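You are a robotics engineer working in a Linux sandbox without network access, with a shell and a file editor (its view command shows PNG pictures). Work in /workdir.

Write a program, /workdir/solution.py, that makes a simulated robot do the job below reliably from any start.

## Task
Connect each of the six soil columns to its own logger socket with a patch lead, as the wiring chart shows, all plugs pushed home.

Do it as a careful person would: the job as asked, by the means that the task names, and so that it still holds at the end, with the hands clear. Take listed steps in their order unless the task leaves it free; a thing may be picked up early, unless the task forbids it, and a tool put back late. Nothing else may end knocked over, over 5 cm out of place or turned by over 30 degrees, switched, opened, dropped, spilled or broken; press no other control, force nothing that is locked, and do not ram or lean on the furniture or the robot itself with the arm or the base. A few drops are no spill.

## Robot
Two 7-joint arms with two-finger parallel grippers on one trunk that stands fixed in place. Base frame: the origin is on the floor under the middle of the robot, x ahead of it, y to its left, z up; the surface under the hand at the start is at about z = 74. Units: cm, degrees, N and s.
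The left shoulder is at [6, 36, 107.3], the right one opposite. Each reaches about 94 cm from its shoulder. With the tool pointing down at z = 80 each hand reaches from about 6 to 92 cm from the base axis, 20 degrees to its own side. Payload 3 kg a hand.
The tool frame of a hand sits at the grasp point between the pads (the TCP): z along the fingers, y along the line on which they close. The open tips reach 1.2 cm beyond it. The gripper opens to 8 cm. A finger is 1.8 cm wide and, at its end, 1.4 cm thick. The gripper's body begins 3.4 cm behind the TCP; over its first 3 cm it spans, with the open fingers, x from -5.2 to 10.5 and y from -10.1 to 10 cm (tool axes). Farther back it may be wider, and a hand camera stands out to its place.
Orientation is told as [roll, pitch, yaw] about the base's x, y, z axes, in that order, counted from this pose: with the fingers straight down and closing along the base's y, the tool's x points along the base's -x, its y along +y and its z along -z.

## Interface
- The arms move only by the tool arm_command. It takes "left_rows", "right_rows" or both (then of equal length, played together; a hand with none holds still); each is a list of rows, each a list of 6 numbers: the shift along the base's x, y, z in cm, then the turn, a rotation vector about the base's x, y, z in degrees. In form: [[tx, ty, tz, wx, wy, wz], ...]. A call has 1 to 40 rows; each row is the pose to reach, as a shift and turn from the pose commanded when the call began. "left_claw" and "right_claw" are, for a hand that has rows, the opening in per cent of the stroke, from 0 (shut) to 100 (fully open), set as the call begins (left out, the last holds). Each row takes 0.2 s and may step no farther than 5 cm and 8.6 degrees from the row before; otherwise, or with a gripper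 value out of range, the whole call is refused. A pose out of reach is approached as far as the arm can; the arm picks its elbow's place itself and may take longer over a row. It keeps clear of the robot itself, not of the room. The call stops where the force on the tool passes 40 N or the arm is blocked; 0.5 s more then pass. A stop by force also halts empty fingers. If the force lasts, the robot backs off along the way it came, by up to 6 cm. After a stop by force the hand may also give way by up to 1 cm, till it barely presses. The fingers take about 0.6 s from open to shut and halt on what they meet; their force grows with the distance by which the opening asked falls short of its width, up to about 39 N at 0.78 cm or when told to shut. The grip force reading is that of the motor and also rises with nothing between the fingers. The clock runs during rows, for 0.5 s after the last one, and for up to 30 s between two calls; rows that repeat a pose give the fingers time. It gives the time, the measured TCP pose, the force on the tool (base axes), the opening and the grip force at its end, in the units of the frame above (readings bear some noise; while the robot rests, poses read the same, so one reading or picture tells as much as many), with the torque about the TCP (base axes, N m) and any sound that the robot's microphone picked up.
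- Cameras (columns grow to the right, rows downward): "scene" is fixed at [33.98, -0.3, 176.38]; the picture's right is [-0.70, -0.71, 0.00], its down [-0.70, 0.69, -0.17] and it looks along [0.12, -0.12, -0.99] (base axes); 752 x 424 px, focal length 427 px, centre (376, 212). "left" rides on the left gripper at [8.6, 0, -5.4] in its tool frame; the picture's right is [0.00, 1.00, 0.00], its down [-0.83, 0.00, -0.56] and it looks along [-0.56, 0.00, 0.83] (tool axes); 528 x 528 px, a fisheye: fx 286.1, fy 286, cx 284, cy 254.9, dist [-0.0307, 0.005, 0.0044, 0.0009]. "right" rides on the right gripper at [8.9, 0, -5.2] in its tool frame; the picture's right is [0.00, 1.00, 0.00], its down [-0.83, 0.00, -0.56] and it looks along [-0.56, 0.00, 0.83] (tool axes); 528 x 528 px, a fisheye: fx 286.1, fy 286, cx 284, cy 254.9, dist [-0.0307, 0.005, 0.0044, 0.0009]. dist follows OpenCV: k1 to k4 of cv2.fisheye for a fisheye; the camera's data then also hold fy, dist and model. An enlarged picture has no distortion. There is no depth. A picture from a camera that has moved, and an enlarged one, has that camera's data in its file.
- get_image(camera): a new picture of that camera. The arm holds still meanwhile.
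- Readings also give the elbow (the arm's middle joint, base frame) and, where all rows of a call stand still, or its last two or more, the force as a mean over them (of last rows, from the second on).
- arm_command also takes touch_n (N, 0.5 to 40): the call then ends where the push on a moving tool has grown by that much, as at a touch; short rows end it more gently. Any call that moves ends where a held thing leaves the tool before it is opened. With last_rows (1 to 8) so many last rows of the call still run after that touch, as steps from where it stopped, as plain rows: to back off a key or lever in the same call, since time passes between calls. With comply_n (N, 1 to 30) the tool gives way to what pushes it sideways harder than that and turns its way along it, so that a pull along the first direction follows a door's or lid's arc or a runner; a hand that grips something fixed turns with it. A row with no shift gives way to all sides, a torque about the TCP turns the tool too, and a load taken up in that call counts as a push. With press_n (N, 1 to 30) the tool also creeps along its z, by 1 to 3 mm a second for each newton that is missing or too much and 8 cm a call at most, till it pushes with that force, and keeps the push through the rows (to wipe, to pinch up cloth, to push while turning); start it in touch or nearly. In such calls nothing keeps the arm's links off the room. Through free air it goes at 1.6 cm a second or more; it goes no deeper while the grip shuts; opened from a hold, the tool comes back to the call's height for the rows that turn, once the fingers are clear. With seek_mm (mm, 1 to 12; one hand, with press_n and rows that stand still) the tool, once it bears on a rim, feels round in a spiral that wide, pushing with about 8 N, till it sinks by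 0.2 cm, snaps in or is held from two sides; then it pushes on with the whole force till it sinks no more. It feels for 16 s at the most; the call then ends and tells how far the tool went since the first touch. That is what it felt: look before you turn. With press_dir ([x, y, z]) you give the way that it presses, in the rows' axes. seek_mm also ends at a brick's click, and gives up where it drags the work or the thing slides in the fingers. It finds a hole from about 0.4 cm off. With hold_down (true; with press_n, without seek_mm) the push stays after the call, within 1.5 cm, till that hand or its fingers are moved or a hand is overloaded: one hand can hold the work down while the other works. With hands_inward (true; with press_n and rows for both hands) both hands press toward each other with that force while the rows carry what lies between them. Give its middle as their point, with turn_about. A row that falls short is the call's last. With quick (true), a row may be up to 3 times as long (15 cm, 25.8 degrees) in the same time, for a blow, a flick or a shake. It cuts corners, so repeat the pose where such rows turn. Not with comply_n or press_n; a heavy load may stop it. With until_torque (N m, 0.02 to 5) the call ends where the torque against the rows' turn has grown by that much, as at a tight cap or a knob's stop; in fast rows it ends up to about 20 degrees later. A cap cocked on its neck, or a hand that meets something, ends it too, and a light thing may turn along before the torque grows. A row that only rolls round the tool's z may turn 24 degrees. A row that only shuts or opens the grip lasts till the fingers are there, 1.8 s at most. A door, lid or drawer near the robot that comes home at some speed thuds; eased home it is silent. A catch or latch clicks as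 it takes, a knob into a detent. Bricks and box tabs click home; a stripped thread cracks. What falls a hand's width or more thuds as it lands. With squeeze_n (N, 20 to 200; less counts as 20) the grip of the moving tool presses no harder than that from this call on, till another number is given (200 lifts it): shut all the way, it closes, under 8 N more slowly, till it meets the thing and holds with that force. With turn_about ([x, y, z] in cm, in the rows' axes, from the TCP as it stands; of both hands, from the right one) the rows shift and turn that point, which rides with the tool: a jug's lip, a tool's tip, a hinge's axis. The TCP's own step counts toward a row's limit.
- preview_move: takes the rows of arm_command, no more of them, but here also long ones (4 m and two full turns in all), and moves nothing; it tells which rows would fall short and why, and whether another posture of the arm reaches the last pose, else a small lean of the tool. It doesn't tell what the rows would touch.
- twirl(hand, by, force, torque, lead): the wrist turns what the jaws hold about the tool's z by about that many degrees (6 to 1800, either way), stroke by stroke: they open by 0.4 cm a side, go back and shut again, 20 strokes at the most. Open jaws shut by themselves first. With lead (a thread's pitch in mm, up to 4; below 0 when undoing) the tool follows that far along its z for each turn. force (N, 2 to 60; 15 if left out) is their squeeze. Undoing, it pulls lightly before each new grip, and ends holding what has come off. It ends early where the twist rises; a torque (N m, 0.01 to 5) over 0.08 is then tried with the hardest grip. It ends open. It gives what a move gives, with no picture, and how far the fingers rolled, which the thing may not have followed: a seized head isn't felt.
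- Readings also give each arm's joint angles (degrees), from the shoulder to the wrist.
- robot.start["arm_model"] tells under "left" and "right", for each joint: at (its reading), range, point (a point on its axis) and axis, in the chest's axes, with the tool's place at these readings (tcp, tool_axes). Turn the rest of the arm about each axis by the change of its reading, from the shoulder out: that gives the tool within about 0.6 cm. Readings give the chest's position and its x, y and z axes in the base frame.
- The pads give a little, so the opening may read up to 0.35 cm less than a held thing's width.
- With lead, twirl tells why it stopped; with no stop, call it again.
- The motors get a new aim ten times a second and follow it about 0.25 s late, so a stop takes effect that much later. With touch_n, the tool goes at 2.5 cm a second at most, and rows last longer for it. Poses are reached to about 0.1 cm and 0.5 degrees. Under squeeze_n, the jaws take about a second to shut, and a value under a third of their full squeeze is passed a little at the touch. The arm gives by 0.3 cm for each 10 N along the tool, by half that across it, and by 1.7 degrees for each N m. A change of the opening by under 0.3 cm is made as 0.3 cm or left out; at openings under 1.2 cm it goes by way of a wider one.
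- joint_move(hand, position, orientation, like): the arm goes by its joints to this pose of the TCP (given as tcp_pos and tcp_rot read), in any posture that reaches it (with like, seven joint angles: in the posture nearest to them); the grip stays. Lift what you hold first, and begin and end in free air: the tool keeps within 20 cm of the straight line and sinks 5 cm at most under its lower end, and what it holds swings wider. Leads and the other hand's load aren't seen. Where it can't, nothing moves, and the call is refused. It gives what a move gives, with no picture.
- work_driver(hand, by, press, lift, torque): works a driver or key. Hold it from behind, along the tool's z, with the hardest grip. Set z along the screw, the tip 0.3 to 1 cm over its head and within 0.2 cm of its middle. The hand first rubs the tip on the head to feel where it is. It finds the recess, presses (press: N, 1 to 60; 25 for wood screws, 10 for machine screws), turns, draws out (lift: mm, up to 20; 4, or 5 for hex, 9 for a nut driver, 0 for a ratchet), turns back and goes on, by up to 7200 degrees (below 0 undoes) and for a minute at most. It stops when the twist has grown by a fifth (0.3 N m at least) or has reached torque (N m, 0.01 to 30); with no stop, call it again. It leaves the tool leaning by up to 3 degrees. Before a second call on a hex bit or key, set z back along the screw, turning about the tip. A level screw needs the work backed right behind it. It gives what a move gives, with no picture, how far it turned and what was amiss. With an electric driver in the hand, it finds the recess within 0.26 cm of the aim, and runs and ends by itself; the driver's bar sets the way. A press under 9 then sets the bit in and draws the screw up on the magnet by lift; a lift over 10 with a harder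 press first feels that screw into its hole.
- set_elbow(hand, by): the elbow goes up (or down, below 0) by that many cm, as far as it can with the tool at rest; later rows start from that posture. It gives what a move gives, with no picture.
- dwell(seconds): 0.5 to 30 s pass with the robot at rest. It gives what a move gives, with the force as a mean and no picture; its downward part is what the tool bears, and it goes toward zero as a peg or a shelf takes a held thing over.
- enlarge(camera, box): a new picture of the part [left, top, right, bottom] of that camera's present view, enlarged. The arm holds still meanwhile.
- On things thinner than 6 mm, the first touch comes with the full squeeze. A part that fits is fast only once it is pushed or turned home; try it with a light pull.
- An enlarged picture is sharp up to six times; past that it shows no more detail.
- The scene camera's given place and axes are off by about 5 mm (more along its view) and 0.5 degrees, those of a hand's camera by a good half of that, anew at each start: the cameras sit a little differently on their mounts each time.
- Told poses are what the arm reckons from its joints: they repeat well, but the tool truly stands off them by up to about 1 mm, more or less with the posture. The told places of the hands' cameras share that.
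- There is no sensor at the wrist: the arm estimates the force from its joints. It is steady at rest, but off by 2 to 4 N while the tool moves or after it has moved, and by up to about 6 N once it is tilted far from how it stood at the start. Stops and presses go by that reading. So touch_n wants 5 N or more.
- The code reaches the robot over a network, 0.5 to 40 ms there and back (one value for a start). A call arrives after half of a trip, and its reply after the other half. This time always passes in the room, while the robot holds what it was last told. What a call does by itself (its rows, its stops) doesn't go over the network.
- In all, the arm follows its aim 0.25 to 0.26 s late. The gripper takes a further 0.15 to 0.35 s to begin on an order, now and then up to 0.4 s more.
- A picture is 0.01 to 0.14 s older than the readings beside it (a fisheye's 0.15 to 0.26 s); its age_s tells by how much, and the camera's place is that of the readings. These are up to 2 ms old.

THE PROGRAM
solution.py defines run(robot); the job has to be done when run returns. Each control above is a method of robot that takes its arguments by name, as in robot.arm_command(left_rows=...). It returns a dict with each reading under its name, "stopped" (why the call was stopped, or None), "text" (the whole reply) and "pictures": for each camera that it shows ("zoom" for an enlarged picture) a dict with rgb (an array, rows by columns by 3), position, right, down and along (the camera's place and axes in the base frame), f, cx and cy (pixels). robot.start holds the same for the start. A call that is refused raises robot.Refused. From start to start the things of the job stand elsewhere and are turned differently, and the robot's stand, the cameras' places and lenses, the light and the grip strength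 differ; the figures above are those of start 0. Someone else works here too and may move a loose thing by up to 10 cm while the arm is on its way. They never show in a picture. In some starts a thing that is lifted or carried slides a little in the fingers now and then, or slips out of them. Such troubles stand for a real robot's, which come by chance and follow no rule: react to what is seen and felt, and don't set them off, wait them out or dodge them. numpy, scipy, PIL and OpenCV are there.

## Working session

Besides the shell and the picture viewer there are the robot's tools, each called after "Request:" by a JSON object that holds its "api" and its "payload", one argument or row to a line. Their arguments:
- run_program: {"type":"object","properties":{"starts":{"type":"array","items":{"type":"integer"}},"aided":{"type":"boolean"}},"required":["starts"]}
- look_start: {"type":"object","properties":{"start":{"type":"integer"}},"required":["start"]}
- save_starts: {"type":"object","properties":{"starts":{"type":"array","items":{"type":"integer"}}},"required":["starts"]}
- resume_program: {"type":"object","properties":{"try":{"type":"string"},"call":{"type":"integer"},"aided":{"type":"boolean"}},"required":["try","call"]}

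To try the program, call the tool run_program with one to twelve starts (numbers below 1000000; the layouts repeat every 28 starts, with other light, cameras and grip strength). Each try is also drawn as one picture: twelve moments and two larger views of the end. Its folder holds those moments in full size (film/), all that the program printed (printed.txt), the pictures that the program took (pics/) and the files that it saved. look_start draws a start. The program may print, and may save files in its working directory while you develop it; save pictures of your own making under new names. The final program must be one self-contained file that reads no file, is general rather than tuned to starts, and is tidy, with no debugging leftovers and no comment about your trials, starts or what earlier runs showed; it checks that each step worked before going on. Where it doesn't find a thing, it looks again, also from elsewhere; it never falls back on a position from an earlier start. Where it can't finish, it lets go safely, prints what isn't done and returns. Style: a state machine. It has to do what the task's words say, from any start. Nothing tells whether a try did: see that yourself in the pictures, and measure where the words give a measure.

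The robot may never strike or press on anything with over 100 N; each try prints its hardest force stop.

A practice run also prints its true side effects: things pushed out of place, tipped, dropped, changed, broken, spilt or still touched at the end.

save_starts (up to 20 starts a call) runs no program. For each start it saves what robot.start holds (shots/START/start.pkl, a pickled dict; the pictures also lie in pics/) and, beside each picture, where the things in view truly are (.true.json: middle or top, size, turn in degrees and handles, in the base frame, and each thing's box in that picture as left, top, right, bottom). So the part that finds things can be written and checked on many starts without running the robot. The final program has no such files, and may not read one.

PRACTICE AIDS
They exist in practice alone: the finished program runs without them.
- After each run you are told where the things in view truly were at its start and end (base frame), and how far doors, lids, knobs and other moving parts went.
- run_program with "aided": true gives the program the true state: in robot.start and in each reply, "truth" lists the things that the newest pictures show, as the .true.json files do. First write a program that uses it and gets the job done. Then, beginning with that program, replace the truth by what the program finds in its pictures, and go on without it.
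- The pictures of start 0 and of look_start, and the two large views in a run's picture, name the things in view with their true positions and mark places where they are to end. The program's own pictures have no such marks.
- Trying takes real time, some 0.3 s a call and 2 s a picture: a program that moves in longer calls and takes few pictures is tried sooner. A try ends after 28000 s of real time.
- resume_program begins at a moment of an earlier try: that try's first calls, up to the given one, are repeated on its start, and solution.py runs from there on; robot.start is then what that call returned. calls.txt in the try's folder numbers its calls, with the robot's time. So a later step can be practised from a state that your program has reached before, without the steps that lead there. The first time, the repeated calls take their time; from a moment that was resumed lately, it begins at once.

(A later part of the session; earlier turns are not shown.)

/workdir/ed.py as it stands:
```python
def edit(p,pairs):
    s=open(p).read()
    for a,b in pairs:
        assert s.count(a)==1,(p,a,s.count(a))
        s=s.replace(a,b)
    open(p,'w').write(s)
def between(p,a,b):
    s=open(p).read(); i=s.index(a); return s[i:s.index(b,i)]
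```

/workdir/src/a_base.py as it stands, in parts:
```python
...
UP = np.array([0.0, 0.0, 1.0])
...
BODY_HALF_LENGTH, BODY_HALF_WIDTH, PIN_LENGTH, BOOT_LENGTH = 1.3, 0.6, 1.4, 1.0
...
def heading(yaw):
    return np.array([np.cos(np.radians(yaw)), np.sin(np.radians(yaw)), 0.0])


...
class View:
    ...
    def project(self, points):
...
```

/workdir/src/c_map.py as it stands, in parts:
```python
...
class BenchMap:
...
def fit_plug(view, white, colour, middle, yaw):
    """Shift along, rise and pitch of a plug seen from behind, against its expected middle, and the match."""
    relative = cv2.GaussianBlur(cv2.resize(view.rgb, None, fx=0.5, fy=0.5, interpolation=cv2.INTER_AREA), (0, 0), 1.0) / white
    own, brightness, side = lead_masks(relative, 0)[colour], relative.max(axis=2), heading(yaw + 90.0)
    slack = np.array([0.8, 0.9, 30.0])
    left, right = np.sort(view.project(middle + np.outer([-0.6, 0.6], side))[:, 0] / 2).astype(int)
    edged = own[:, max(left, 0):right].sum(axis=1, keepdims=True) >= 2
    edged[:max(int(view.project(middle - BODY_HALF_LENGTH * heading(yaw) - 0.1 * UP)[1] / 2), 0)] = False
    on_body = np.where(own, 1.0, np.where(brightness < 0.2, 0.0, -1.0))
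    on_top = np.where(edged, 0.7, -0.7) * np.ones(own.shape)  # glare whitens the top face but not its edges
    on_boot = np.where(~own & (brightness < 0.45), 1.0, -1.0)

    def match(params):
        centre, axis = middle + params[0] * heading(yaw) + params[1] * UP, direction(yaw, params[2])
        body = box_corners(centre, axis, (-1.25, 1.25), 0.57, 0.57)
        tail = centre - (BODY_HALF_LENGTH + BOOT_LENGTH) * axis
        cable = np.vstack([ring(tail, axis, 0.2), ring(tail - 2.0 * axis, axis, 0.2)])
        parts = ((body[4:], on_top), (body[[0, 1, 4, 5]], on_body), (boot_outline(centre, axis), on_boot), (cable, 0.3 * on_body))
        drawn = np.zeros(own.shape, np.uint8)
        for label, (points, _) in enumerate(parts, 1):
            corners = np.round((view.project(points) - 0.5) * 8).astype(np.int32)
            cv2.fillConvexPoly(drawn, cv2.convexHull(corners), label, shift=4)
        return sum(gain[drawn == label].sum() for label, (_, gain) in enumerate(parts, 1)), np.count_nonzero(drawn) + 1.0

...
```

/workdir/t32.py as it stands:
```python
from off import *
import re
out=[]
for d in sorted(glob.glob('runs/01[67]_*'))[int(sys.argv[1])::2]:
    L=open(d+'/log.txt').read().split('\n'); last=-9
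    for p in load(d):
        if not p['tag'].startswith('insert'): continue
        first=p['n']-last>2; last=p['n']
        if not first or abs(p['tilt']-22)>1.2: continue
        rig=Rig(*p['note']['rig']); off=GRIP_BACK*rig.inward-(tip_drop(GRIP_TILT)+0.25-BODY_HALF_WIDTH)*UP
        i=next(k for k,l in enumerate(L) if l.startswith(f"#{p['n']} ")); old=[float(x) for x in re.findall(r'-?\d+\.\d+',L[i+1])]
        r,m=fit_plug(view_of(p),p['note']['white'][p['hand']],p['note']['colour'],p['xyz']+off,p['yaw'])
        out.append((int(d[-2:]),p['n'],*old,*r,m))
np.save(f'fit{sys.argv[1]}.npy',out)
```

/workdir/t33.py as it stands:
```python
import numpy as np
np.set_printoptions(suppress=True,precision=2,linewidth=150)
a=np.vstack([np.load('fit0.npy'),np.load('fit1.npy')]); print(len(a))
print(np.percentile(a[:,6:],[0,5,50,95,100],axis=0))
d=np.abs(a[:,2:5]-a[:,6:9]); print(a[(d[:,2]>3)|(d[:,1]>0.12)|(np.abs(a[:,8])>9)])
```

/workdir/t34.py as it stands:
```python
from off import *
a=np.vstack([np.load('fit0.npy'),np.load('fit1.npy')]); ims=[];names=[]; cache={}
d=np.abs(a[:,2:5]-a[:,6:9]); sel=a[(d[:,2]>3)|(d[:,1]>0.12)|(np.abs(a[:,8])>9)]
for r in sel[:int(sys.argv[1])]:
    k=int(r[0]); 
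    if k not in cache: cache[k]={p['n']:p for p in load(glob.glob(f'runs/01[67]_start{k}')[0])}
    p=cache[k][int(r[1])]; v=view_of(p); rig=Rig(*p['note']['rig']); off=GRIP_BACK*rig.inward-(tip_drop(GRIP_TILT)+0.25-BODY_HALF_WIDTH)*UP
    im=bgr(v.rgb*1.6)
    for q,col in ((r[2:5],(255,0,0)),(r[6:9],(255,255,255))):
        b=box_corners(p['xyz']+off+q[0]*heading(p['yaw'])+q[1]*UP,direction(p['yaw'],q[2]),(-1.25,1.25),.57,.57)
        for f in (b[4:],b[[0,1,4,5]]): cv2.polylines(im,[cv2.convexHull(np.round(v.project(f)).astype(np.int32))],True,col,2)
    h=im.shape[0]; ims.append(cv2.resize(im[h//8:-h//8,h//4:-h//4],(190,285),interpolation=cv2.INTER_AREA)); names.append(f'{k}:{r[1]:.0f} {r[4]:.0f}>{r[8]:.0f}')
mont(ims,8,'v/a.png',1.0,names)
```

View /workdir/v/a.png

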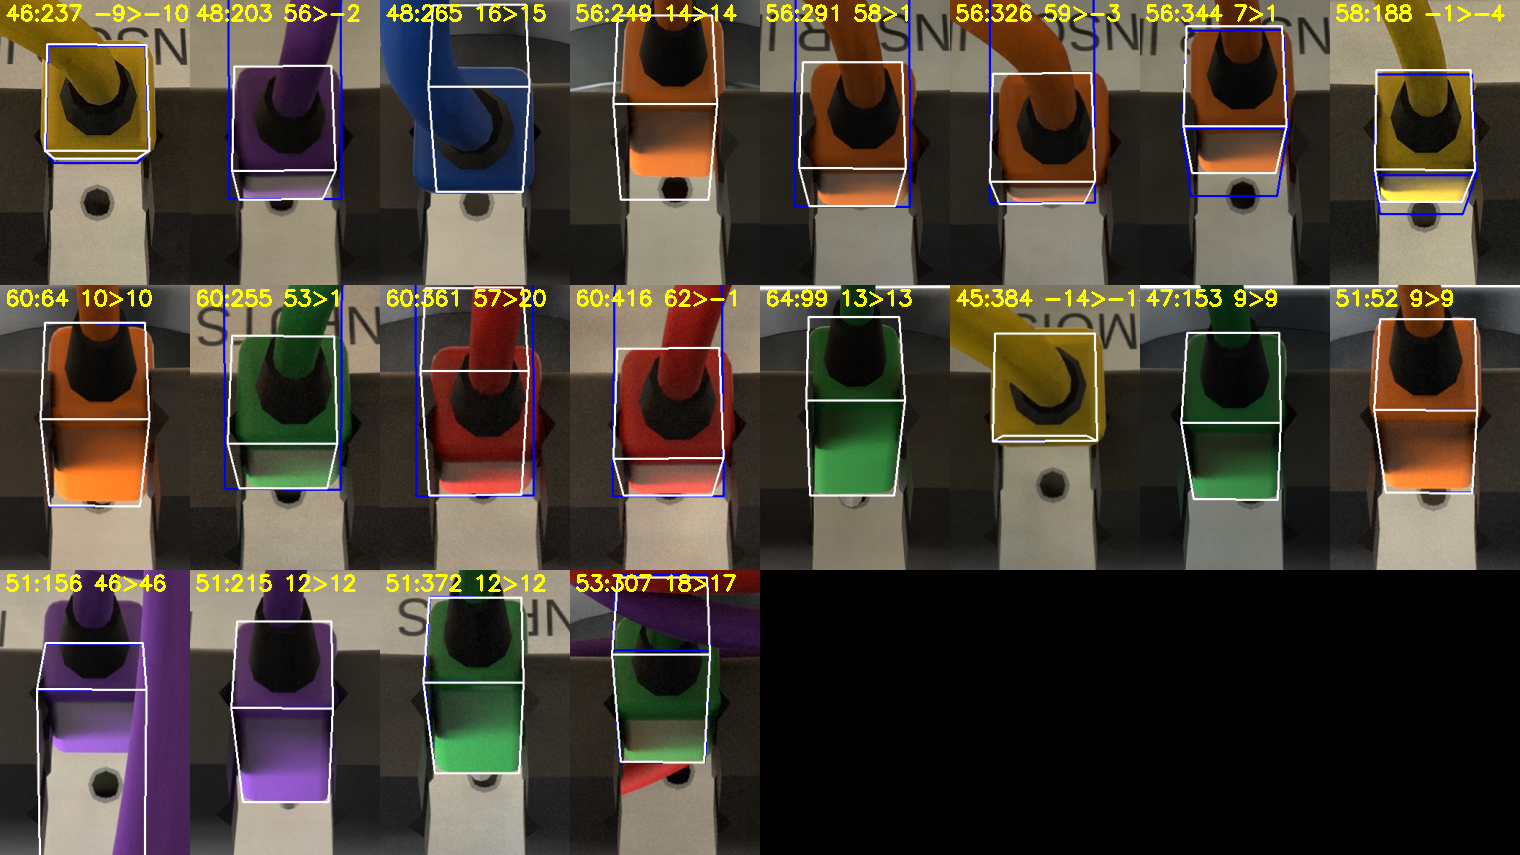

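```bash
cd /workdir && python3 - <<'E'
from ed import *
p='src/c_map.py'
edit(p,[(between(p,'    left, right = np.sort(view.project(middle','    def match(params)'),'''    bounds = np.sort(view.project(middle + np.outer([-1.3, -0.9, -0.6, 0.6, 0.9, 1.3], side))[:, 0] / 2).astype(int).clip(0)
    left, _, within, _, right = (own[:, first:last].sum(axis=1, keepdims=True) for first, last in zip(bounds, bounds[1:]))
    edged = (within >= 3) & (left + right < 3)  # glare whitens the top face but not its edges
    edged[:max(int(view.project(middle - BODY_HALF_LENGTH * heading(yaw) - 0.1 * UP)[1] / 2), 0)] = False
    on_top = np.where(edged | own, 0.7, -0.7)
    on_body = np.where(own, 1.0, np.where(brightness < 0.2, 0.0, -1.0))
    on_boot = np.where(~own & (brightness < 0.45), 2.0, -2.0)

''')])
E
(python3 t32.py 0 & python3 t32.py 1; wait); python3 t33.py | head -6; python3 t34.py 24
```

```text
282
[[ -0.43  -0.63 -13.9    0.39]
 [ -0.2   -0.31  -2.44   0.54]
 [  0.08   0.06   1.01   0.72]
 [  0.32   0.2    7.75   0.82]
 [  0.78   0.42  16.12   0.94]]
```

View /workdir/v/a.png

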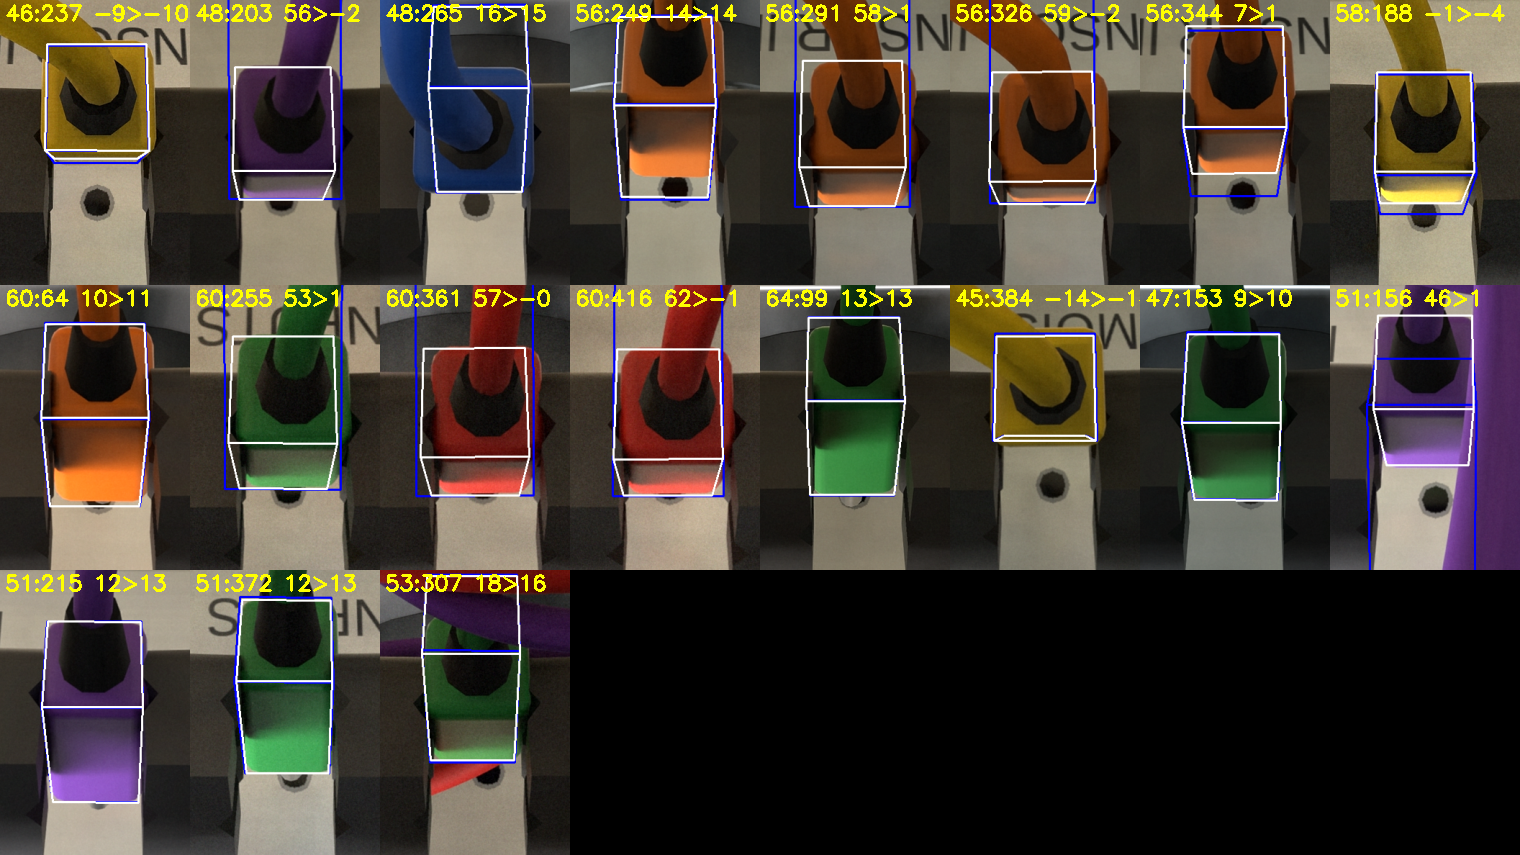

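```bash
cd /workdir && ls && wc -l src/* && cat build.py dev.py && cat src/a_base.py
```

```text
ba0.pkl
build.py
dev.py
e1.py
e2.py
e3.py
e4.py
ed.py
first.pkl
fit0.npy
fit1.npy
gcl.py
gf.py
lay.py
lg.py
lib0.py
mont.py
mv0.py
o1
o2
off.py
pics
rig.pkl
runs
sh.py
sh2.py
shots
solution.py
src
src_old1
src_old2
src_old3
st.py
start0
t1.py
t10.py
t11.py
t12.py
t13.py
t14.py
t15.py
t16.py
t17.py
t18.py
t19.py
t2.py
t20.py
t21.py
t22.py
t23.py
t24.py
t25.py
t26.py
t27.py
t28.py
t29.py
t3.py
t30.py
t31.py
t32.py
t33.py
t34.py
t4.py
t5.py
t6.py
t7.py
t8.py
t9.py
v
  337 src/a_base.py
  186 src/b_rig.py
  255 src/c_map.py
  639 src/d_job.py
 1417 total
import sys, glob
parts=sorted(glob.glob('src/*.py'))
s=''.join(open(p).read() for p in parts)
for extra in sys.argv[1:]: s+='\n'+open(extra).read()
compile(s,'solution.py','exec')
open('solution.py','w').write(s); print(len(s.split('\n')),'lines')


# ---- development harness ----
import pickle as _pickle, inspect as _inspect, time as _time
_LOG = open('log.txt', 'w')
_PICS = []
def log(*a):
    _print(*a, file=_LOG, flush=True)
_print = print
def _stack(skip=('new', 'travel', 'command', 'move', 'go', 'look', 'look_closely', '_command', '_look', '<module>', '<listcomp>', '_stack')):
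    names = []
    f = _inspect.currentframe()
    while f is not None and f.f_code.co_name != 'run':
        if f.f_code.co_name not in skip: names.append(f.f_code.co_name)
        f = f.f_back
    return '<'.join(names[:3])
_old_command, _old_look = Hand.command, Hand.look
_N = [0]
def _command(self, rows, gap=None, **options):
    shown = dict(options)
    o = _old_command(self, rows, gap, **options)
    _N[0] += 1
    extra = [l[:160] for l in o['text'].split('\n') if l and not l.startswith(('left_', 'right_', 'chest', 't:', 'left j', 'right j', 'stops so', 'stopped'))]
    log(f"#{_N[0]} t{o['t']:.0f} {self.name[0]} {_stack()} n{len(rows)}", shown or '', '' if gap is None else f'gap>{gap:.1f}', '->', np.round(self.xyz, 2), f'y{self.yaw:.1f} t{self.tilt:.1f} F', self.force, 'gap', self.gap, (o['stopped'] or '')[:70], extra or '', 'SNAP' * heard(o, 'snap'), 'POP' * heard(o, 'pop'))
    return o
def _look(self, box=None):
    v = _old_look(self, box)
    _N[0] += 1
    d = {k: x for k, x in vars(v).items() if k != 'rgb'}
    ok, png = cv2.imencode('.png', v.rgb.astype(np.uint8))
    item = dict(view=d, png=png, tag=_stack(), n=_N[0], hand=self.name, xyz=self.xyz, axes=self.axes, yaw=self.yaw, tilt=self.tilt, gap=self.gap, mount=self.mount_error.copy(), note=dict(NOTE))
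    with open('P.pkl', 'ab') as f: _pickle.dump(item, f)
    log(f"#{_N[0]} pic {self.name[0]} {_stack()}")
    return v
NOTE = {}
_old_straighten = Hand.straighten
def _straighten(self, pose):
    before = np.round(self.joints).astype(int).tolist()
    _N[0] += 1
    _old_straighten(self, pose)
    log(f"#{_N[0]} straighten {self.name[0]}", before, '->', np.round(self.joints).astype(int).tolist())
Hand.straighten = _straighten
Hand.command, Hand.look = _command, _look

def _fmt(x):
    if isinstance(x, np.ndarray): return str(np.round(x, 2).tolist())
    if isinstance(x, (float, np.floating)): return f'{x:.2f}'
    if isinstance(x, (tuple, list)): return '(' + ', '.join(map(_fmt, x)) + ')'
    return getattr(x, '__name__', None) or getattr(x, 'name', None) or str(x)
def _trace(owner, name, state=False):
    old = owner[name] if isinstance(owner, dict) else getattr(owner, name)
    def new(*a, **k):
        if state:
            j = a[0]
            log(f'== {name} {j.colour} socket {j.socket} plug', _fmt(j.plug and (j.rig.local(j.plug.xyz), j.plug.yaw, j.plug.score)))
            NOTE.update(colour=j.colour, socket=j.socket, plugged=dict(j.plugged), rig=j.rig and (j.rig.origin, j.rig.yaw), white={h.name: h.white for h in j.hands})
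            _COUNT[name] += 1
        try:
            r = old(*a, **k)
        except Setback as e:
            if state: log('!! SETBACK', e)
            raise
        if not state: log(f'   {name}', _fmt(r))
        return r
    new.__name__ = name
    if isinstance(owner, dict): owner[name] = new
    else: setattr(owner, name, new)
_COUNT = Counter()
for _n in 'calibrate find_rig measure_rig read_chart plan_wiring survey pick carry insert push_home release reseat haul check_all recover'.split(): _trace(Job, _n, True)
for _n in 'shortfall loose_plugs choose_cable_grip choose_laying locate_cable is_hemmed_in order_leads'.split(): _trace(Job, _n)
for _n in 'fit_plug measure_mount match_soils is_covered snagged_finger'.split(): _trace(globals(), _n)
def print(*a):
    log('PRINT', *a)
    if not str(a[0]).startswith('Setback'): _print(*a, {k: _COUNT[k] for k in ('pick', 'haul', 'push_home', 'reseat', 'recover')})
_old_choose = Job.choose_lead
def _choose(self):
    if _COUNT['recover'] >= 12 or _COUNT['haul'] >= 20:
        log('DEV ABORT')
        return None
    return _old_choose(self)
Job.choose_lead = _choose
"""Wire six soil columns to a logger with patch leads, as the wiring chart shows.

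Lengths are in cm, angles in degrees. The rig frame has its origin on the bench under the
middle of the logger's face, u into the rig, v to the left and w up.
"""
from collections import Counter, namedtuple
from itertools import product

import cv2
import numpy as np
from scipy import ndimage
from scipy.optimize import least_squares, linear_sum_assignment, minimize
from scipy.spatial import cKDTree
from scipy.spatial.transform import Rotation

BENCH_Z = 74.0
UP = np.array([0.0, 0.0, 1.0])

# The rig: logger sockets 1 to 6, then the columns' sockets from left to right.
SOCKET_V = np.array([9.25, 5.55, 1.85, -1.85, -5.55, -9.25, 35.0, 26.5, 18.0, -18.0, -26.5, -35.0])
SOCKET_W = 4.5
LOGGER_SOCKETS, COLUMN_SOCKETS = range(6), range(6, 12)
LOGGER_DEPTH, LOGGER_HALF_WIDTH, LOGGER_HEIGHT = 9.0, 12.0, 9.0
COLUMN_U, COLUMN_RADIUS, COLUMN_HEIGHT, SOIL_HEIGHT = 5.7, 3.3, 16.5, 14.25
SWATCH_U, SWATCH_W, SWATCH_PITCH, CHART_LEAN = 17.7, 10.85, 6.4, 30.0

# A plug, measured from the middle of its square body.
BODY_HALF_LENGTH, BODY_HALF_WIDTH, PIN_LENGTH, BOOT_LENGTH = 1.3, 0.6, 1.4, 1.0
SEATED_U = -0.97  # where that middle stands when the plug is home
PLUG_PITCHES = (0.0, -14.0, -22.0, -30.0, -40.0)  # at which a plug may rest on the bench
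LEAD_LENGTH, LEG_LENGTH = 52.0, 24.0  # a lead is springy and keeps a bend between two straight legs
LEAD_HUES = {"red": 358.0, "orange": 26.0, "yellow": 52.0, "green": 135.0, "blue": 226.0, "purple": 268.0}
GREY_TINT = 0.2 * np.exp(1j * np.radians(215.0))

# The hand.
FINGER_HALF_WIDTH, FINGER_THICKNESS, FINGER_REACH, FULL_GAP = 0.9, 1.4, 1.18, 8.0
SIDE = {"left": 1, "right": -1}
SHOULDER = np.array([6.0, 36.0, 107.3])
WRIST_BACK, WRIST_OFFSET, ARM_LENGTH, OUT_OF_REACH = 20.7, 8.8, 69.5, 200.0
NATURAL_POSTURE = [0.0, 10.0, 0.0, 115.0, 0.0, 65.0, 0.0]
PARK = np.array([40.0, 50.0, 108.0])
CRUISE_Z = BENCH_Z + 18.0
GRIP_TILT, GRIP_BACK = 22.0, 0.95  # so held, a plug goes home before the hand meets the rig
OPEN_GAP = 2.3
RELEASE_HEIGHT = 1.4  # of the fingertips, which then open over whatever lies on the bench
GUARD_N, PUSH_N = 10.0, 29.0

Pose = namedtuple("Pose", "xyz yaw tilt")
Plug = namedtuple("Plug", "xyz yaw score pitch", defaults=(1.0, 0.0))
Spot = namedtuple("Spot", "xyz yaw length")
CableGrip = namedtuple("CableGrip", "hand pose gap spot trailing")


class Setback(Exception):
    """A step did not work out; the job goes on from a fresh look at the bench."""


def heard(reply, sound):
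    return any(line.startswith("heard") and sound in line for line in reply["text"].splitlines())


def heading(yaw):
    return np.array([np.cos(np.radians(yaw)), np.sin(np.radians(yaw)), 0.0])


def direction(yaw, pitch):
    return np.cos(np.radians(pitch)) * heading(yaw) + np.sin(np.radians(pitch)) * UP


def bearing(vector):
    return np.degrees(np.arctan2(vector[1], vector[0]))


def wrap(angle):
    return (angle + 180.0) % 360.0 - 180.0


def tool_axes(yaw, tilt, roll=0.0):
    """Tool axes (columns) with the fingers tilted from straight down toward the heading."""
    return Rotation.from_euler("xyz", [roll, -tilt, yaw], degrees=True).as_matrix() * [-1.0, 1.0, -1.0]


def tip_drop(tilt):
    """How far the lowest edge of the fingertips lies under the TCP."""
    return FINGER_REACH * np.cos(np.radians(tilt)) + FINGER_HALF_WIDTH * abs(np.sin(np.radians(tilt)))


class View:
    """A picture with its camera model."""

    def __init__(self, picture, shift=0.0):
        self.rgb = picture["rgb"].astype(np.float32)
        self.position = np.array(picture["position"], float) + shift
        left, _, right = np.linalg.svd(np.array([picture["right"], picture["down"], picture["along"]], float).T)
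        self.axes = left @ right
        self.focal = np.array([picture["f"], picture.get("fy", picture["f"])])
        self.centre = np.array([picture["cx"], picture["cy"]])
        self.dist = np.array(picture["dist"]) if picture.get("model") == "fisheye" else None

    def project(self, points):
        local = (np.asarray(points, float) - self.position) @ self.axes
        if self.dist is None:
            return self.centre + self.focal * local[..., :2] / np.maximum(local[..., 2:], 1e-3)
        radius = np.hypot(local[..., 0], local[..., 1]) + 1e-9
        angle = np.arctan2(radius, local[..., 2])
        bent = angle * np.polyval(np.r_[self.dist[::-1], 1.0], angle ** 2)
        return self.centre + self.focal * local[..., :2] * (bent / radius)[..., None]

    def colours(self, points):
        return sample(self.rgb, self.project(points))


def sample(image, pixels):
    """Interpolated image values at a two-dimensional array of pixel positions; zero outside."""
    pixels = np.clip(pixels, -1e4, 1e4).astype(np.float32)
    return cv2.remap(image, pixels[..., 0], pixels[..., 1], cv2.INTER_LINEAR)


def grid(origin, row_axis, row_span, column_axis, column_span, cell):
    """Points of a plane patch, as an array of rows by columns."""
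    rows = np.arange(row_span[0], row_span[1] + cell / 2, cell)
    columns = np.arange(column_span[0], column_span[1] + cell / 2, cell)
    return origin + rows[:, None, None] * row_axis + columns[None, :, None] * column_axis


class Hand:
    """One arm: moves in terms of position, heading and tilt, and takes calibrated pictures."""

    def __init__(self, robot, name):
        self.robot, self.name, self.side = robot, name, SIDE[name]
        self.shoulder = SHOULDER * [1, self.side, 1]
        self.mount_error = np.zeros(3)
        self.white = None
        self.shut = self.heard_pop = False
        self.yaw = 0.0
        self.read(robot.start)

    def read(self, reply):
        roll, pitch, yaw = reply[self.name + "_tcp_rot"]
        self.xyz = np.array(reply[self.name + "_tcp_pos"], float)
        self.axes = tool_axes(yaw, -pitch, roll)
        self.yaw += wrap(yaw - self.yaw)
        self.tilt = -pitch
        self.gap = reply[self.name + "_finger_gap"]
        self.force = np.array(reply[self.name + "_ft_force"], float)
        self.joints = reply[self.name + "_joint angles"]
        self.stopped = bool(reply["stopped"])
        self.heard_pop |= heard(reply, "pop")

    @property
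    def pose(self):
        return Pose(self.xyz, self.yaw, self.tilt)

    def twist(self, pose):
        """How far the heading of a pose lies from the middle of the wrist's range."""
        return wrap(pose.yaw - bearing(pose.xyz - self.shoulder) + 45.0 * self.side)

    def unwound(self, pose):
        """The same pose with its heading inside the range that the wrist can turn through."""
        middle = bearing(pose.xyz - self.shoulder) - 45.0 * self.side
        return pose._replace(yaw=middle + self.twist(pose))

    def strain(self, *poses):
        """How awkward the worst of these poses is: the arm's extension, plus penalties."""
        def strain_at(pose):
            along = direction(pose.yaw, pose.tilt - 90.0)
            arm = pose.xyz - WRIST_BACK * along - self.shoulder
            extension = np.hypot(arm @ along, np.linalg.norm(arm - (arm @ along) * along) - WRIST_OFFSET)
            twist = self.twist(pose) * self.side
            folded = twist > 0.0 and pose.tilt > 5.0 and np.linalg.norm((pose.xyz - self.shoulder)[:2]) < 46.0
            return max(extension, 50.0) + 0.3 * max(abs(twist) - 110.0, 0.0) + 25.0 * folded + OUT_OF_REACH * (extension > ARM_LENGTH)

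        return max(map(strain_at, poses))

    def rows_to(self, poses):
        return [[*map(float, pose.xyz - self.xyz),
                 *map(float, Rotation.from_matrix(tool_axes(pose.yaw, pose.tilt) @ self.axes.T).as_rotvec(degrees=True))]
                for pose in poses]

    def path(self, waypoints, step, turn):
        poses, last = [], self.pose
        for goal in waypoints:
            angle = np.hypot(goal.yaw - last.yaw, goal.tilt - last.tilt)
            count = int(np.ceil(max(np.linalg.norm(goal.xyz - last.xyz) / step, angle / turn, 1e-6)))
            poses += [Pose(*(a + (b - a) * (k + 1) / count for a, b in zip(last, goal))) for k in range(count)]
            last = goal
        return poses

    def command(self, rows, gap=None, **options):
        options[self.name + "_rows"] = rows
        if gap is not None:
            self.shut = gap == 0.0
            options[self.name + "_claw"] = float(np.clip(100.0 * gap / FULL_GAP, 0.0, 100.0))
        reply = self.robot.arm_command(**options)
        self.read(reply)
        return reply

    def move(self, *waypoints, step=4.0, turn=7.5, gap=None, **options):
        """Pass through the waypoints and come to rest; tell whether the last one was reached."""
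        poses = self.path(waypoints, step, turn)
        poses += poses[-1:] * 2
        while poses:
            count = 1
            while count < min(len(poses), 40) and abs(poses[count].yaw - self.yaw) < 140.0:
                count += 1
            if self.command(self.rows_to(poses[:count]), gap, **options)["stopped"]:
                return False
            if np.linalg.norm(self.xyz - poses[count - 1].xyz) > 0.8:
                return False
            poses = poses[count:]
        return abs(self.yaw - waypoints[-1].yaw) < 3.0

    def go(self, *waypoints, **options):
        if not self.move(*waypoints, **options):
            raise Setback(f"the {self.name} hand did not get to {np.round(waypoints[-1].xyz, 1)}")

    def travel(self, goal, gap=None):
        """Go to a pose with nothing in the hand, by way of a height that clears the columns."""
        height = max(CRUISE_Z, min(self.xyz[2], goal.xyz[2]))
        start, end = (pose._replace(xyz=np.r_[pose.xyz[:2], max(pose.xyz[2], height)]) for pose in (self.pose, goal))
        if np.linalg.norm((goal.xyz - self.xyz)[:2]) < 3.0 and abs(goal.yaw - self.yaw) < 20.0:
            return self.move(goal, gap=gap)
        return self.move(start, end, goal, gap=gap)

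    def straighten(self, pose):
        """Go by the joints to a pose high over the bench, which puts a wandering elbow back."""
        self.read(self.robot.joint_move(hand=self.name, position=pose.xyz.tolist(), like=NATURAL_POSTURE,
                                        orientation=[0.0, -float(pose.tilt), float(wrap(pose.yaw))]))
        self.yaw = wrap(self.yaw)

    def retire(self, pose):
        """Travel to a pose high over the bench and end there in the arm's natural posture."""
        arrived = np.linalg.norm(pose.xyz - self.xyz) < 0.5 and abs(pose.yaw - self.yaw) < 3.0 or self.travel(pose)
        if not arrived and self.stopped:
            raise Setback(f"something holds the {self.name} hand back")
        if not arrived or max(abs(self.joints[2]), abs(self.joints[4])) > 40.0:
            self.straighten(pose)

    def park(self):
        self.retire(Pose(PARK * [1, self.side, 1], 0.0, 0.0))

    def shifted(self, shift):
        return Pose(self.xyz + shift, self.yaw, self.tilt)

    def hover(self, height):
        """Go up or down, as far as nothing resists, till the fingertips are that far over the bench."""
        rise = BENCH_Z + height + tip_drop(self.tilt) - self.xyz[2]
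        if abs(rise) > 0.3:
            self.move(self.shifted(rise * UP), touch_n=GUARD_N)

    def set_gap(self, gap):
        self.command([[0.0] * 6] * 6, gap)

    def look(self, box=None):
        if box is None:
            picture = self.robot.get_image(camera=self.name)["pictures"][self.name]
        else:
            picture = self.robot.enlarge(camera=self.name, box=[int(round(b)) for b in box])["pictures"]["zoom"]
        return View(picture, self.axes @ self.mount_error)

    def pixel_of(self, point):
        """Where a point would show in this hand's plain picture now."""
        start = self.robot.start
        roll, pitch, yaw = start[self.name + "_tcp_rot"]
        local = (point - self.xyz) @ self.axes - self.mount_error
        return View(start["pictures"][self.name]).project(
            start[self.name + "_tcp_pos"] + tool_axes(yaw, -pitch, roll) @ local)

    def look_closely(self, point, half_size):
        """An enlarged picture round a point, half_size pixels of the plain picture to each side."""
        size = self.robot.start["pictures"][self.name]["rgb"].shape[0]
        middle = np.clip(self.pixel_of(point), half_size, size - half_size)
        return self.look(np.r_[middle - half_size, middle + half_size])


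def fit_outline(view, image, outline, start, spread, reaches):
    """Fit a model's outline to the places where the image falls off most steeply outward.

    outline(params) gives points on the model's edges and their outward normals in the picture.
    Returns the parameters and the share of the points that lie on an edge.
    """
    params = np.array(start, float)
    for reach in reaches:
        place, normals = outline(params)
        offsets = np.arange(-reach - 3.0, reach + 3.01, 0.5)
        pixels = view.project(place(params))
        profiles = sample(image, pixels[:, None] + offsets[None, :, None] * normals[:, None])
        fall = -ndimage.gaussian_filter1d(profiles, 2.5, axis=1, order=1, mode="nearest")[:, 6:-6]
        offsets = offsets[6:-6]
        best = np.argmax(fall * (1.0 - 0.3 * (offsets / reach) ** 2), axis=1)
        strength = np.maximum(fall[np.arange(len(best)), best], 0.0)
        weights = np.clip(strength / (0.5 * np.median(strength) + 1e-9), 0.0, 1.0)
        targets = pixels + offsets[best, None] * normals

        def misfit(values):
            return np.sum((view.project(place(values)) - targets) * normals, axis=1)

        params = least_squares(lambda values: np.r_[weights * misfit(values), (values - start) / spread],
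                               params, loss="cauchy", f_scale=max(1.0, reach / 6.0)).x
    return params, float(np.mean((np.abs(misfit(params)) < 2.0) & (weights > 0.5)))


def pad_outline(gap):
    """Points (tool frame) on the edges of the black pads as the hand's camera sees them, and outward steps."""
    points, steps = [], []
    for side in (-1.0, 1.0):
        for first, last, outward in (((0.88, 0.1, 0.87), (0.88, 0.75, 0.87), (0.0, 0.0, 1.0)),
                                     ((-0.88, -0.01, 0.7), (-0.88, -0.01, -0.45), (0.0, -1.0, 0.0)),
                                     ((-0.88, 0.1, -0.6), (-0.88, 0.7, -0.6), (0.0, 0.0, -1.0))):
            edge = (np.linspace(first, last, 12) + [0.0, gap / 2, 0.0]) * [1.0, side, 1.0]
            points.append(edge)
            steps.append(np.tile(np.multiply(outward, [1.0, side, 1.0]), (len(edge), 1)))
    return np.vstack(points), np.vstack(steps)


def measure_mount(hand):
    """Find how far the camera sits off its told place from where it sees the open pads."""
    centre = hand.pixel_of(hand.xyz)
    view = hand.look(np.r_[centre - [160, 100], centre + [160, 80]])
    points, steps = pad_outline(hand.gap)

    def place(error):
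        return hand.xyz + (points - error) @ hand.axes.T

    def outline(error):
        normals = view.project(place(error) + 0.05 * steps @ hand.axes.T) - view.project(place(error))
        return place, normals / np.linalg.norm(normals, axis=1, keepdims=True)

    darkness = -view.rgb.mean(axis=2)
    smooth = cv2.GaussianBlur(np.log(8.0 - darkness), (0, 0), 1.5)
    span = np.arange(-0.9, 0.91, 0.075)
    trials = np.stack(np.meshgrid(span, span, span), axis=-1).reshape(-1, 1, 3)
    pixels, normals = view.project(place(trials)), outline(np.zeros(3))[1]
    contrast = np.clip(sample(smooth, pixels + 3 * normals) - sample(smooth, pixels - 3 * normals), -0.8, 0.8)
    rough = trials[np.argmax(contrast.sum(axis=1)), 0]
    error, share = fit_outline(view, darkness, outline, rough, np.full(3, 1.0), (5.0, 3.0))
    return hand.mount_error + error, share
```

```bash
cd /workdir && cat src/b_rig.py
```

```text
class Rig:
    """Where the logger and the columns stand."""

    def __init__(self, origin, yaw):
        self.origin, self.yaw = np.array(origin, float), yaw
        self.axes = np.column_stack([heading(yaw), heading(yaw + 90.0), UP])
        self.inward, self.leftward = self.axes[:, 0], self.axes[:, 1]

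    def point(self, u, v, w=0.0):
        return self.origin + self.axes @ [u, v, w]

    def local(self, points):
        return (points - self.origin) @ self.axes

    def socket(self, index):
        return self.point(0.0, SOCKET_V[index], SOCKET_W)

    def flat(self, point):
        """A point's place on the bench as the complex number u + iv."""
        return complex(*self.local(point)[:2])

    def seated_plug(self, index, short=0.0):
        return Plug(self.point(SEATED_U - short, SOCKET_V[index], SOCKET_W), self.yaw)

    def pose(self, u, v, w, yaw=0.0, tilt=0.0):
        return Pose(self.point(u, v, w), self.yaw + yaw, tilt)


def hand_hull():
    """Points on the outside of the hand (tool frame), fingers left out."""
    def block(xs, ys, zs):
        return np.stack(np.meshgrid(xs, ys, zs), axis=-1).reshape(-1, 3)

    across = np.linspace(-10.2, 10.2, 18)
    turns = np.radians(np.arange(0, 360, 20))
    return np.vstack([block([-2.0, 0.0, 2.0], across, [-3.4]),
                      block([-2.7, 2.7], across, [-6.0]),
                      block([-3.2, 3.2], across, [-9.5]),
                      block([-5.2, -4.0], np.linspace(-2.2, 2.2, 5), [-4.55, -8.8]),
                      block([7.0, 8.8, 10.5], [-1.8, 0.0, 1.8], [-4.5, -8.0]),
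                      np.column_stack([6.0 * np.cos(turns), 6.0 * np.sin(turns), np.full(len(turns), -11.0)])])


HAND_HULL = hand_hull()


def hand_clearance(rig, pose, plugged, gap=3.0):
    """Least distance between the hand at this pose and the rig with its plugged-in plugs."""
    fingers = [(x, y, z) for x in (-FINGER_HALF_WIDTH, FINGER_HALF_WIDTH)
               for thickness, z in ((FINGER_THICKNESS, FINGER_REACH), (2.6, -2.5))
               for y in np.linspace(-1.0, 1.0, 11) * (gap / 2 + thickness)]
    u, v, w = rig.local(pose.xyz + np.vstack([HAND_HULL, fingers]) @ tool_axes(pose.yaw, pose.tilt).T).T

    def to_block(front, middle, half_width, top):
        gaps = np.array([front - u, np.abs(v - middle) - half_width, w - top])
        return np.where(gaps.max(axis=0) > 0, np.linalg.norm(np.maximum(gaps, 0), axis=0), gaps.max(axis=0))

    distances = [to_block(0.0, 0.0, LOGGER_HALF_WIDTH, LOGGER_HEIGHT), to_block(0.0, 0.0, 39.0, 0.4)]
    for middle in SOCKET_V[COLUMN_SOCKETS]:
        distances.append(to_block(0.0, middle, 1.7, SOCKET_W + 1.7))
        distances.append(np.maximum(np.hypot(u - COLUMN_U, v - middle) - COLUMN_RADIUS, w - COLUMN_HEIGHT))
    distances += [to_block(-3.5, SOCKET_V[index], 0.7, SOCKET_W + 0.6) for index in plugged]
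    return float(np.min(distances))


def find_logger(views):
    """Rough place of the rig from the logger's green top, or None."""
    cell = 0.3
    points = grid(np.array([0.0, 0.0, BENCH_Z + LOGGER_HEIGHT]), heading(0), (30, 105), heading(90), (-60, 60), cell)
    green = np.zeros(points.shape[:2], np.float32)
    for view in views:
        hue, saturation, value = cv2.split(cv2.cvtColor(view.colours(points) / 255.0, cv2.COLOR_RGB2HSV))
        green += (hue > 135) & (hue < 195) & (saturation > 0.3) & (value > 0.12)
    offsets = grid(np.zeros(3), heading(0), (-18, 18), heading(90), (-18, 18), cell)
    best_area, best = 60.0, None
    for yaw in np.arange(-30.0, 30.1, 1.5):
        u, v = offsets @ heading(yaw), np.abs(offsets @ heading(yaw + 90.0))
        top = (u > 0) & (u < LOGGER_DEPTH) & (v < LOGGER_HALF_WIDTH)
        rim = (u > -1.5) & (u < LOGGER_DEPTH + 1.5) & (v < LOGGER_HALF_WIDTH + 1.5)
        area = cv2.filter2D(green, -1, (2.0 * top - rim).astype(np.float32)) * cell ** 2
        index = np.unravel_index(np.argmax(area), area.shape)
        if area[index] > best_area:
            best_area, best = area[index], Rig([*points[index][:2], BENCH_Z], yaw)
    return best


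def find_hole(view, rig, place, reach, ring=(0.36, 0.52)):
    """Pixel of a round dark hole in a plain face within reach of the given place, or None."""
    cell = 0.025
    span = (-reach - 0.6, reach + 0.6)
    points = grid(place, UP, span, rig.leftward, span, cell)
    grey = view.colours(points).mean(axis=2)
    if grey.min() <= 0.0:
        return None
    wide = cv2.GaussianBlur(grey, (0, 0), 0.36 / cell)
    dip = (1.0 - cv2.GaussianBlur(grey, (0, 0), 0.12 / cell) / wide) * (np.linalg.norm(points - place, axis=2) < reach)
    index = np.unravel_index(np.argmax(dip), dip.shape)
    radius = np.linalg.norm(points - points[index], axis=2)
    rim = cv2.GaussianBlur(grey, (0, 0), 0.04 / cell)[(radius > ring[0]) & (radius < ring[1])]
    if dip[index] < 0.12 or rim.std() > 0.09 * rim.mean():
        return None
    weights = np.maximum(0.88 * rim.mean() - grey, 0.0) * (radius < ring[0])
    return view.project(np.tensordot(weights, points, 2) / weights.sum())


def fit_rig(views, rough):
    """Exact place of the rig from the socket holes in close views, or None."""
    dips = []
    for view in views:
        grey = view.rgb.mean(axis=2) + 1.0
        dips.append(np.clip(1.0 - cv2.GaussianBlur(grey, (0, 0), 1.5) / cv2.GaussianBlur(grey, (0, 0), 5.0), 0.0, 0.15))
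    spans = np.arange(-2.0, 2.01, 0.1), np.arange(-4.5, 4.51, 0.1), [-0.3, 0.0, 0.3]
    shifts = np.stack(np.meshgrid(*spans), axis=-1).reshape(-1, 1, 3) @ rough.axes.T
    best_score, rig = -1.0, rough
    for yaw in rough.yaw + np.arange(-4.5, 4.51, 0.25):
        holes = np.array([Rig(rough.origin, yaw).socket(index) for index in range(12)])
        scores = sum(sample(dip, view.project(holes + shifts)).sum(axis=1) for view, dip in zip(views, dips))
        if scores.max() > best_score:
            best_score, rig = scores.max(), Rig(rough.origin + shifts[np.argmax(scores), 0], yaw)
    for reach in (0.7, 0.4):
        found = [(view, index, find_hole(view, rig, rig.socket(index), reach)) for view in views for index in range(12)
                 if np.linalg.norm(rig.socket(index) - view.position) < 33.0]
        found = [item for item in found if item[2] is not None]
        if len({index for _, index, _ in found}) < 8:
            return None

        def misfit(params):
            return np.concatenate([view.project(Rig(params[:3], params[3]).socket(index)) - pixel
                                   for view, index, pixel in found])

        params = least_squares(misfit, np.r_[rig.origin, rig.yaw], loss="soft_l1").x
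        rig = Rig(params[:3], params[3])
    return Rig([*params[:2], BENCH_Z], params[3]) if np.percentile(np.abs(misfit(params)), 80) < 3.5 else None


def bench_colour(view, rig):
    """The bench's colour in this picture; colours are judged relative to it."""
    colours = view.colours(grid(rig.origin, rig.inward, (-28, -2), rig.leftward, (-36, 36), 0.5)).reshape(-1, 3)
    return np.median(colours[colours.min(axis=1) > 25.0], axis=0)


def read_swatches(view, rig):
    """Colours of the row of six swatches on the chart, socket 1 first."""
    slope = np.sin(np.radians(CHART_LEAN)) * rig.inward + np.cos(np.radians(CHART_LEAN)) * UP
    pitch, half_width, half_height = 32, 4, 6
    best_score, best = -1.0, None
    for scale in np.arange(0.8, 1.25, 0.015):
        image = view.colours(grid(rig.point(SWATCH_U, 0.0, SWATCH_W), slope, (-10, 10), -rig.leftward, (-40, 40),
                                  scale * SWATCH_PITCH / pitch))
        logs = np.log(image + 10.0)
        size = (2 * half_width + 1, 2 * half_height + 1)
        inside = cv2.blur(logs, size)
        uneven = np.sqrt(np.maximum(cv2.blur(logs ** 2, size) - inside ** 2, 0.0).sum(axis=2))
        beside, below = cv2.blur(logs, (3, size[1])), cv2.blur(logs, (size[0], 2))
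        card = [np.roll(beside, 11, 1), np.roll(beside, -11, 1), np.roll(below, 12, 0), np.roll(below, -12, 0)]
        contrast = np.min([np.linalg.norm(inside - side, axis=2) for side in card], axis=0)
        boxed = np.clip(contrast - uneven - np.linalg.norm(card[0] - card[1], axis=2), 0.0, 0.3)
        boxed = np.sqrt(cv2.blur(boxed, (3, 3)).clip(0.0))
        for rise in np.arange(-4.0, 4.1, 0.5):
            steps = np.round(np.outer(np.arange(6) - 2.5, [rise, pitch])).astype(int)
            score = sum(np.roll(boxed, tuple(-step), (0, 1)) for step in steps)
            if score.max() > best_score:
                rows, columns = ((np.unravel_index(np.argmax(score), score.shape) + steps) % score.shape).T
                best_score, best = score.max(), cv2.blur(image, (5, 7))[rows, columns]
    return best / bench_colour(view, rig)


def soil_colour(view, rig, index):
    top = grid(rig.point(COLUMN_U, SOCKET_V[index], SOIL_HEIGHT), rig.inward, (-1.2, 1.2), rig.leftward, (-1.2, 1.2), 0.2)
    return np.median(view.colours(top), axis=(0, 1)) / bench_colour(view, rig)


def match_soils(soils, swatches):
    """The swatch for each soil, the worst colour misfit and the margin over the next best pairing."""
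    def features(colours):
        logs = np.log(np.asarray(colours) + 0.03)
        logs -= logs.mean(axis=0)
        return logs - 0.6 * logs.mean(axis=1, keepdims=True)

    cost = np.sum((features(soils)[:, None] - features(swatches)[None]) ** 2, axis=2)
    order = linear_sum_assignment(cost)[1]
    margin = min(cost[a, order[b]] + cost[b, order[a]] - cost[a, order[a]] - cost[b, order[b]]
                 for a in range(6) for b in range(a))
    return tuple(map(int, order)), float(cost[range(6), order].max()), float(margin)
```

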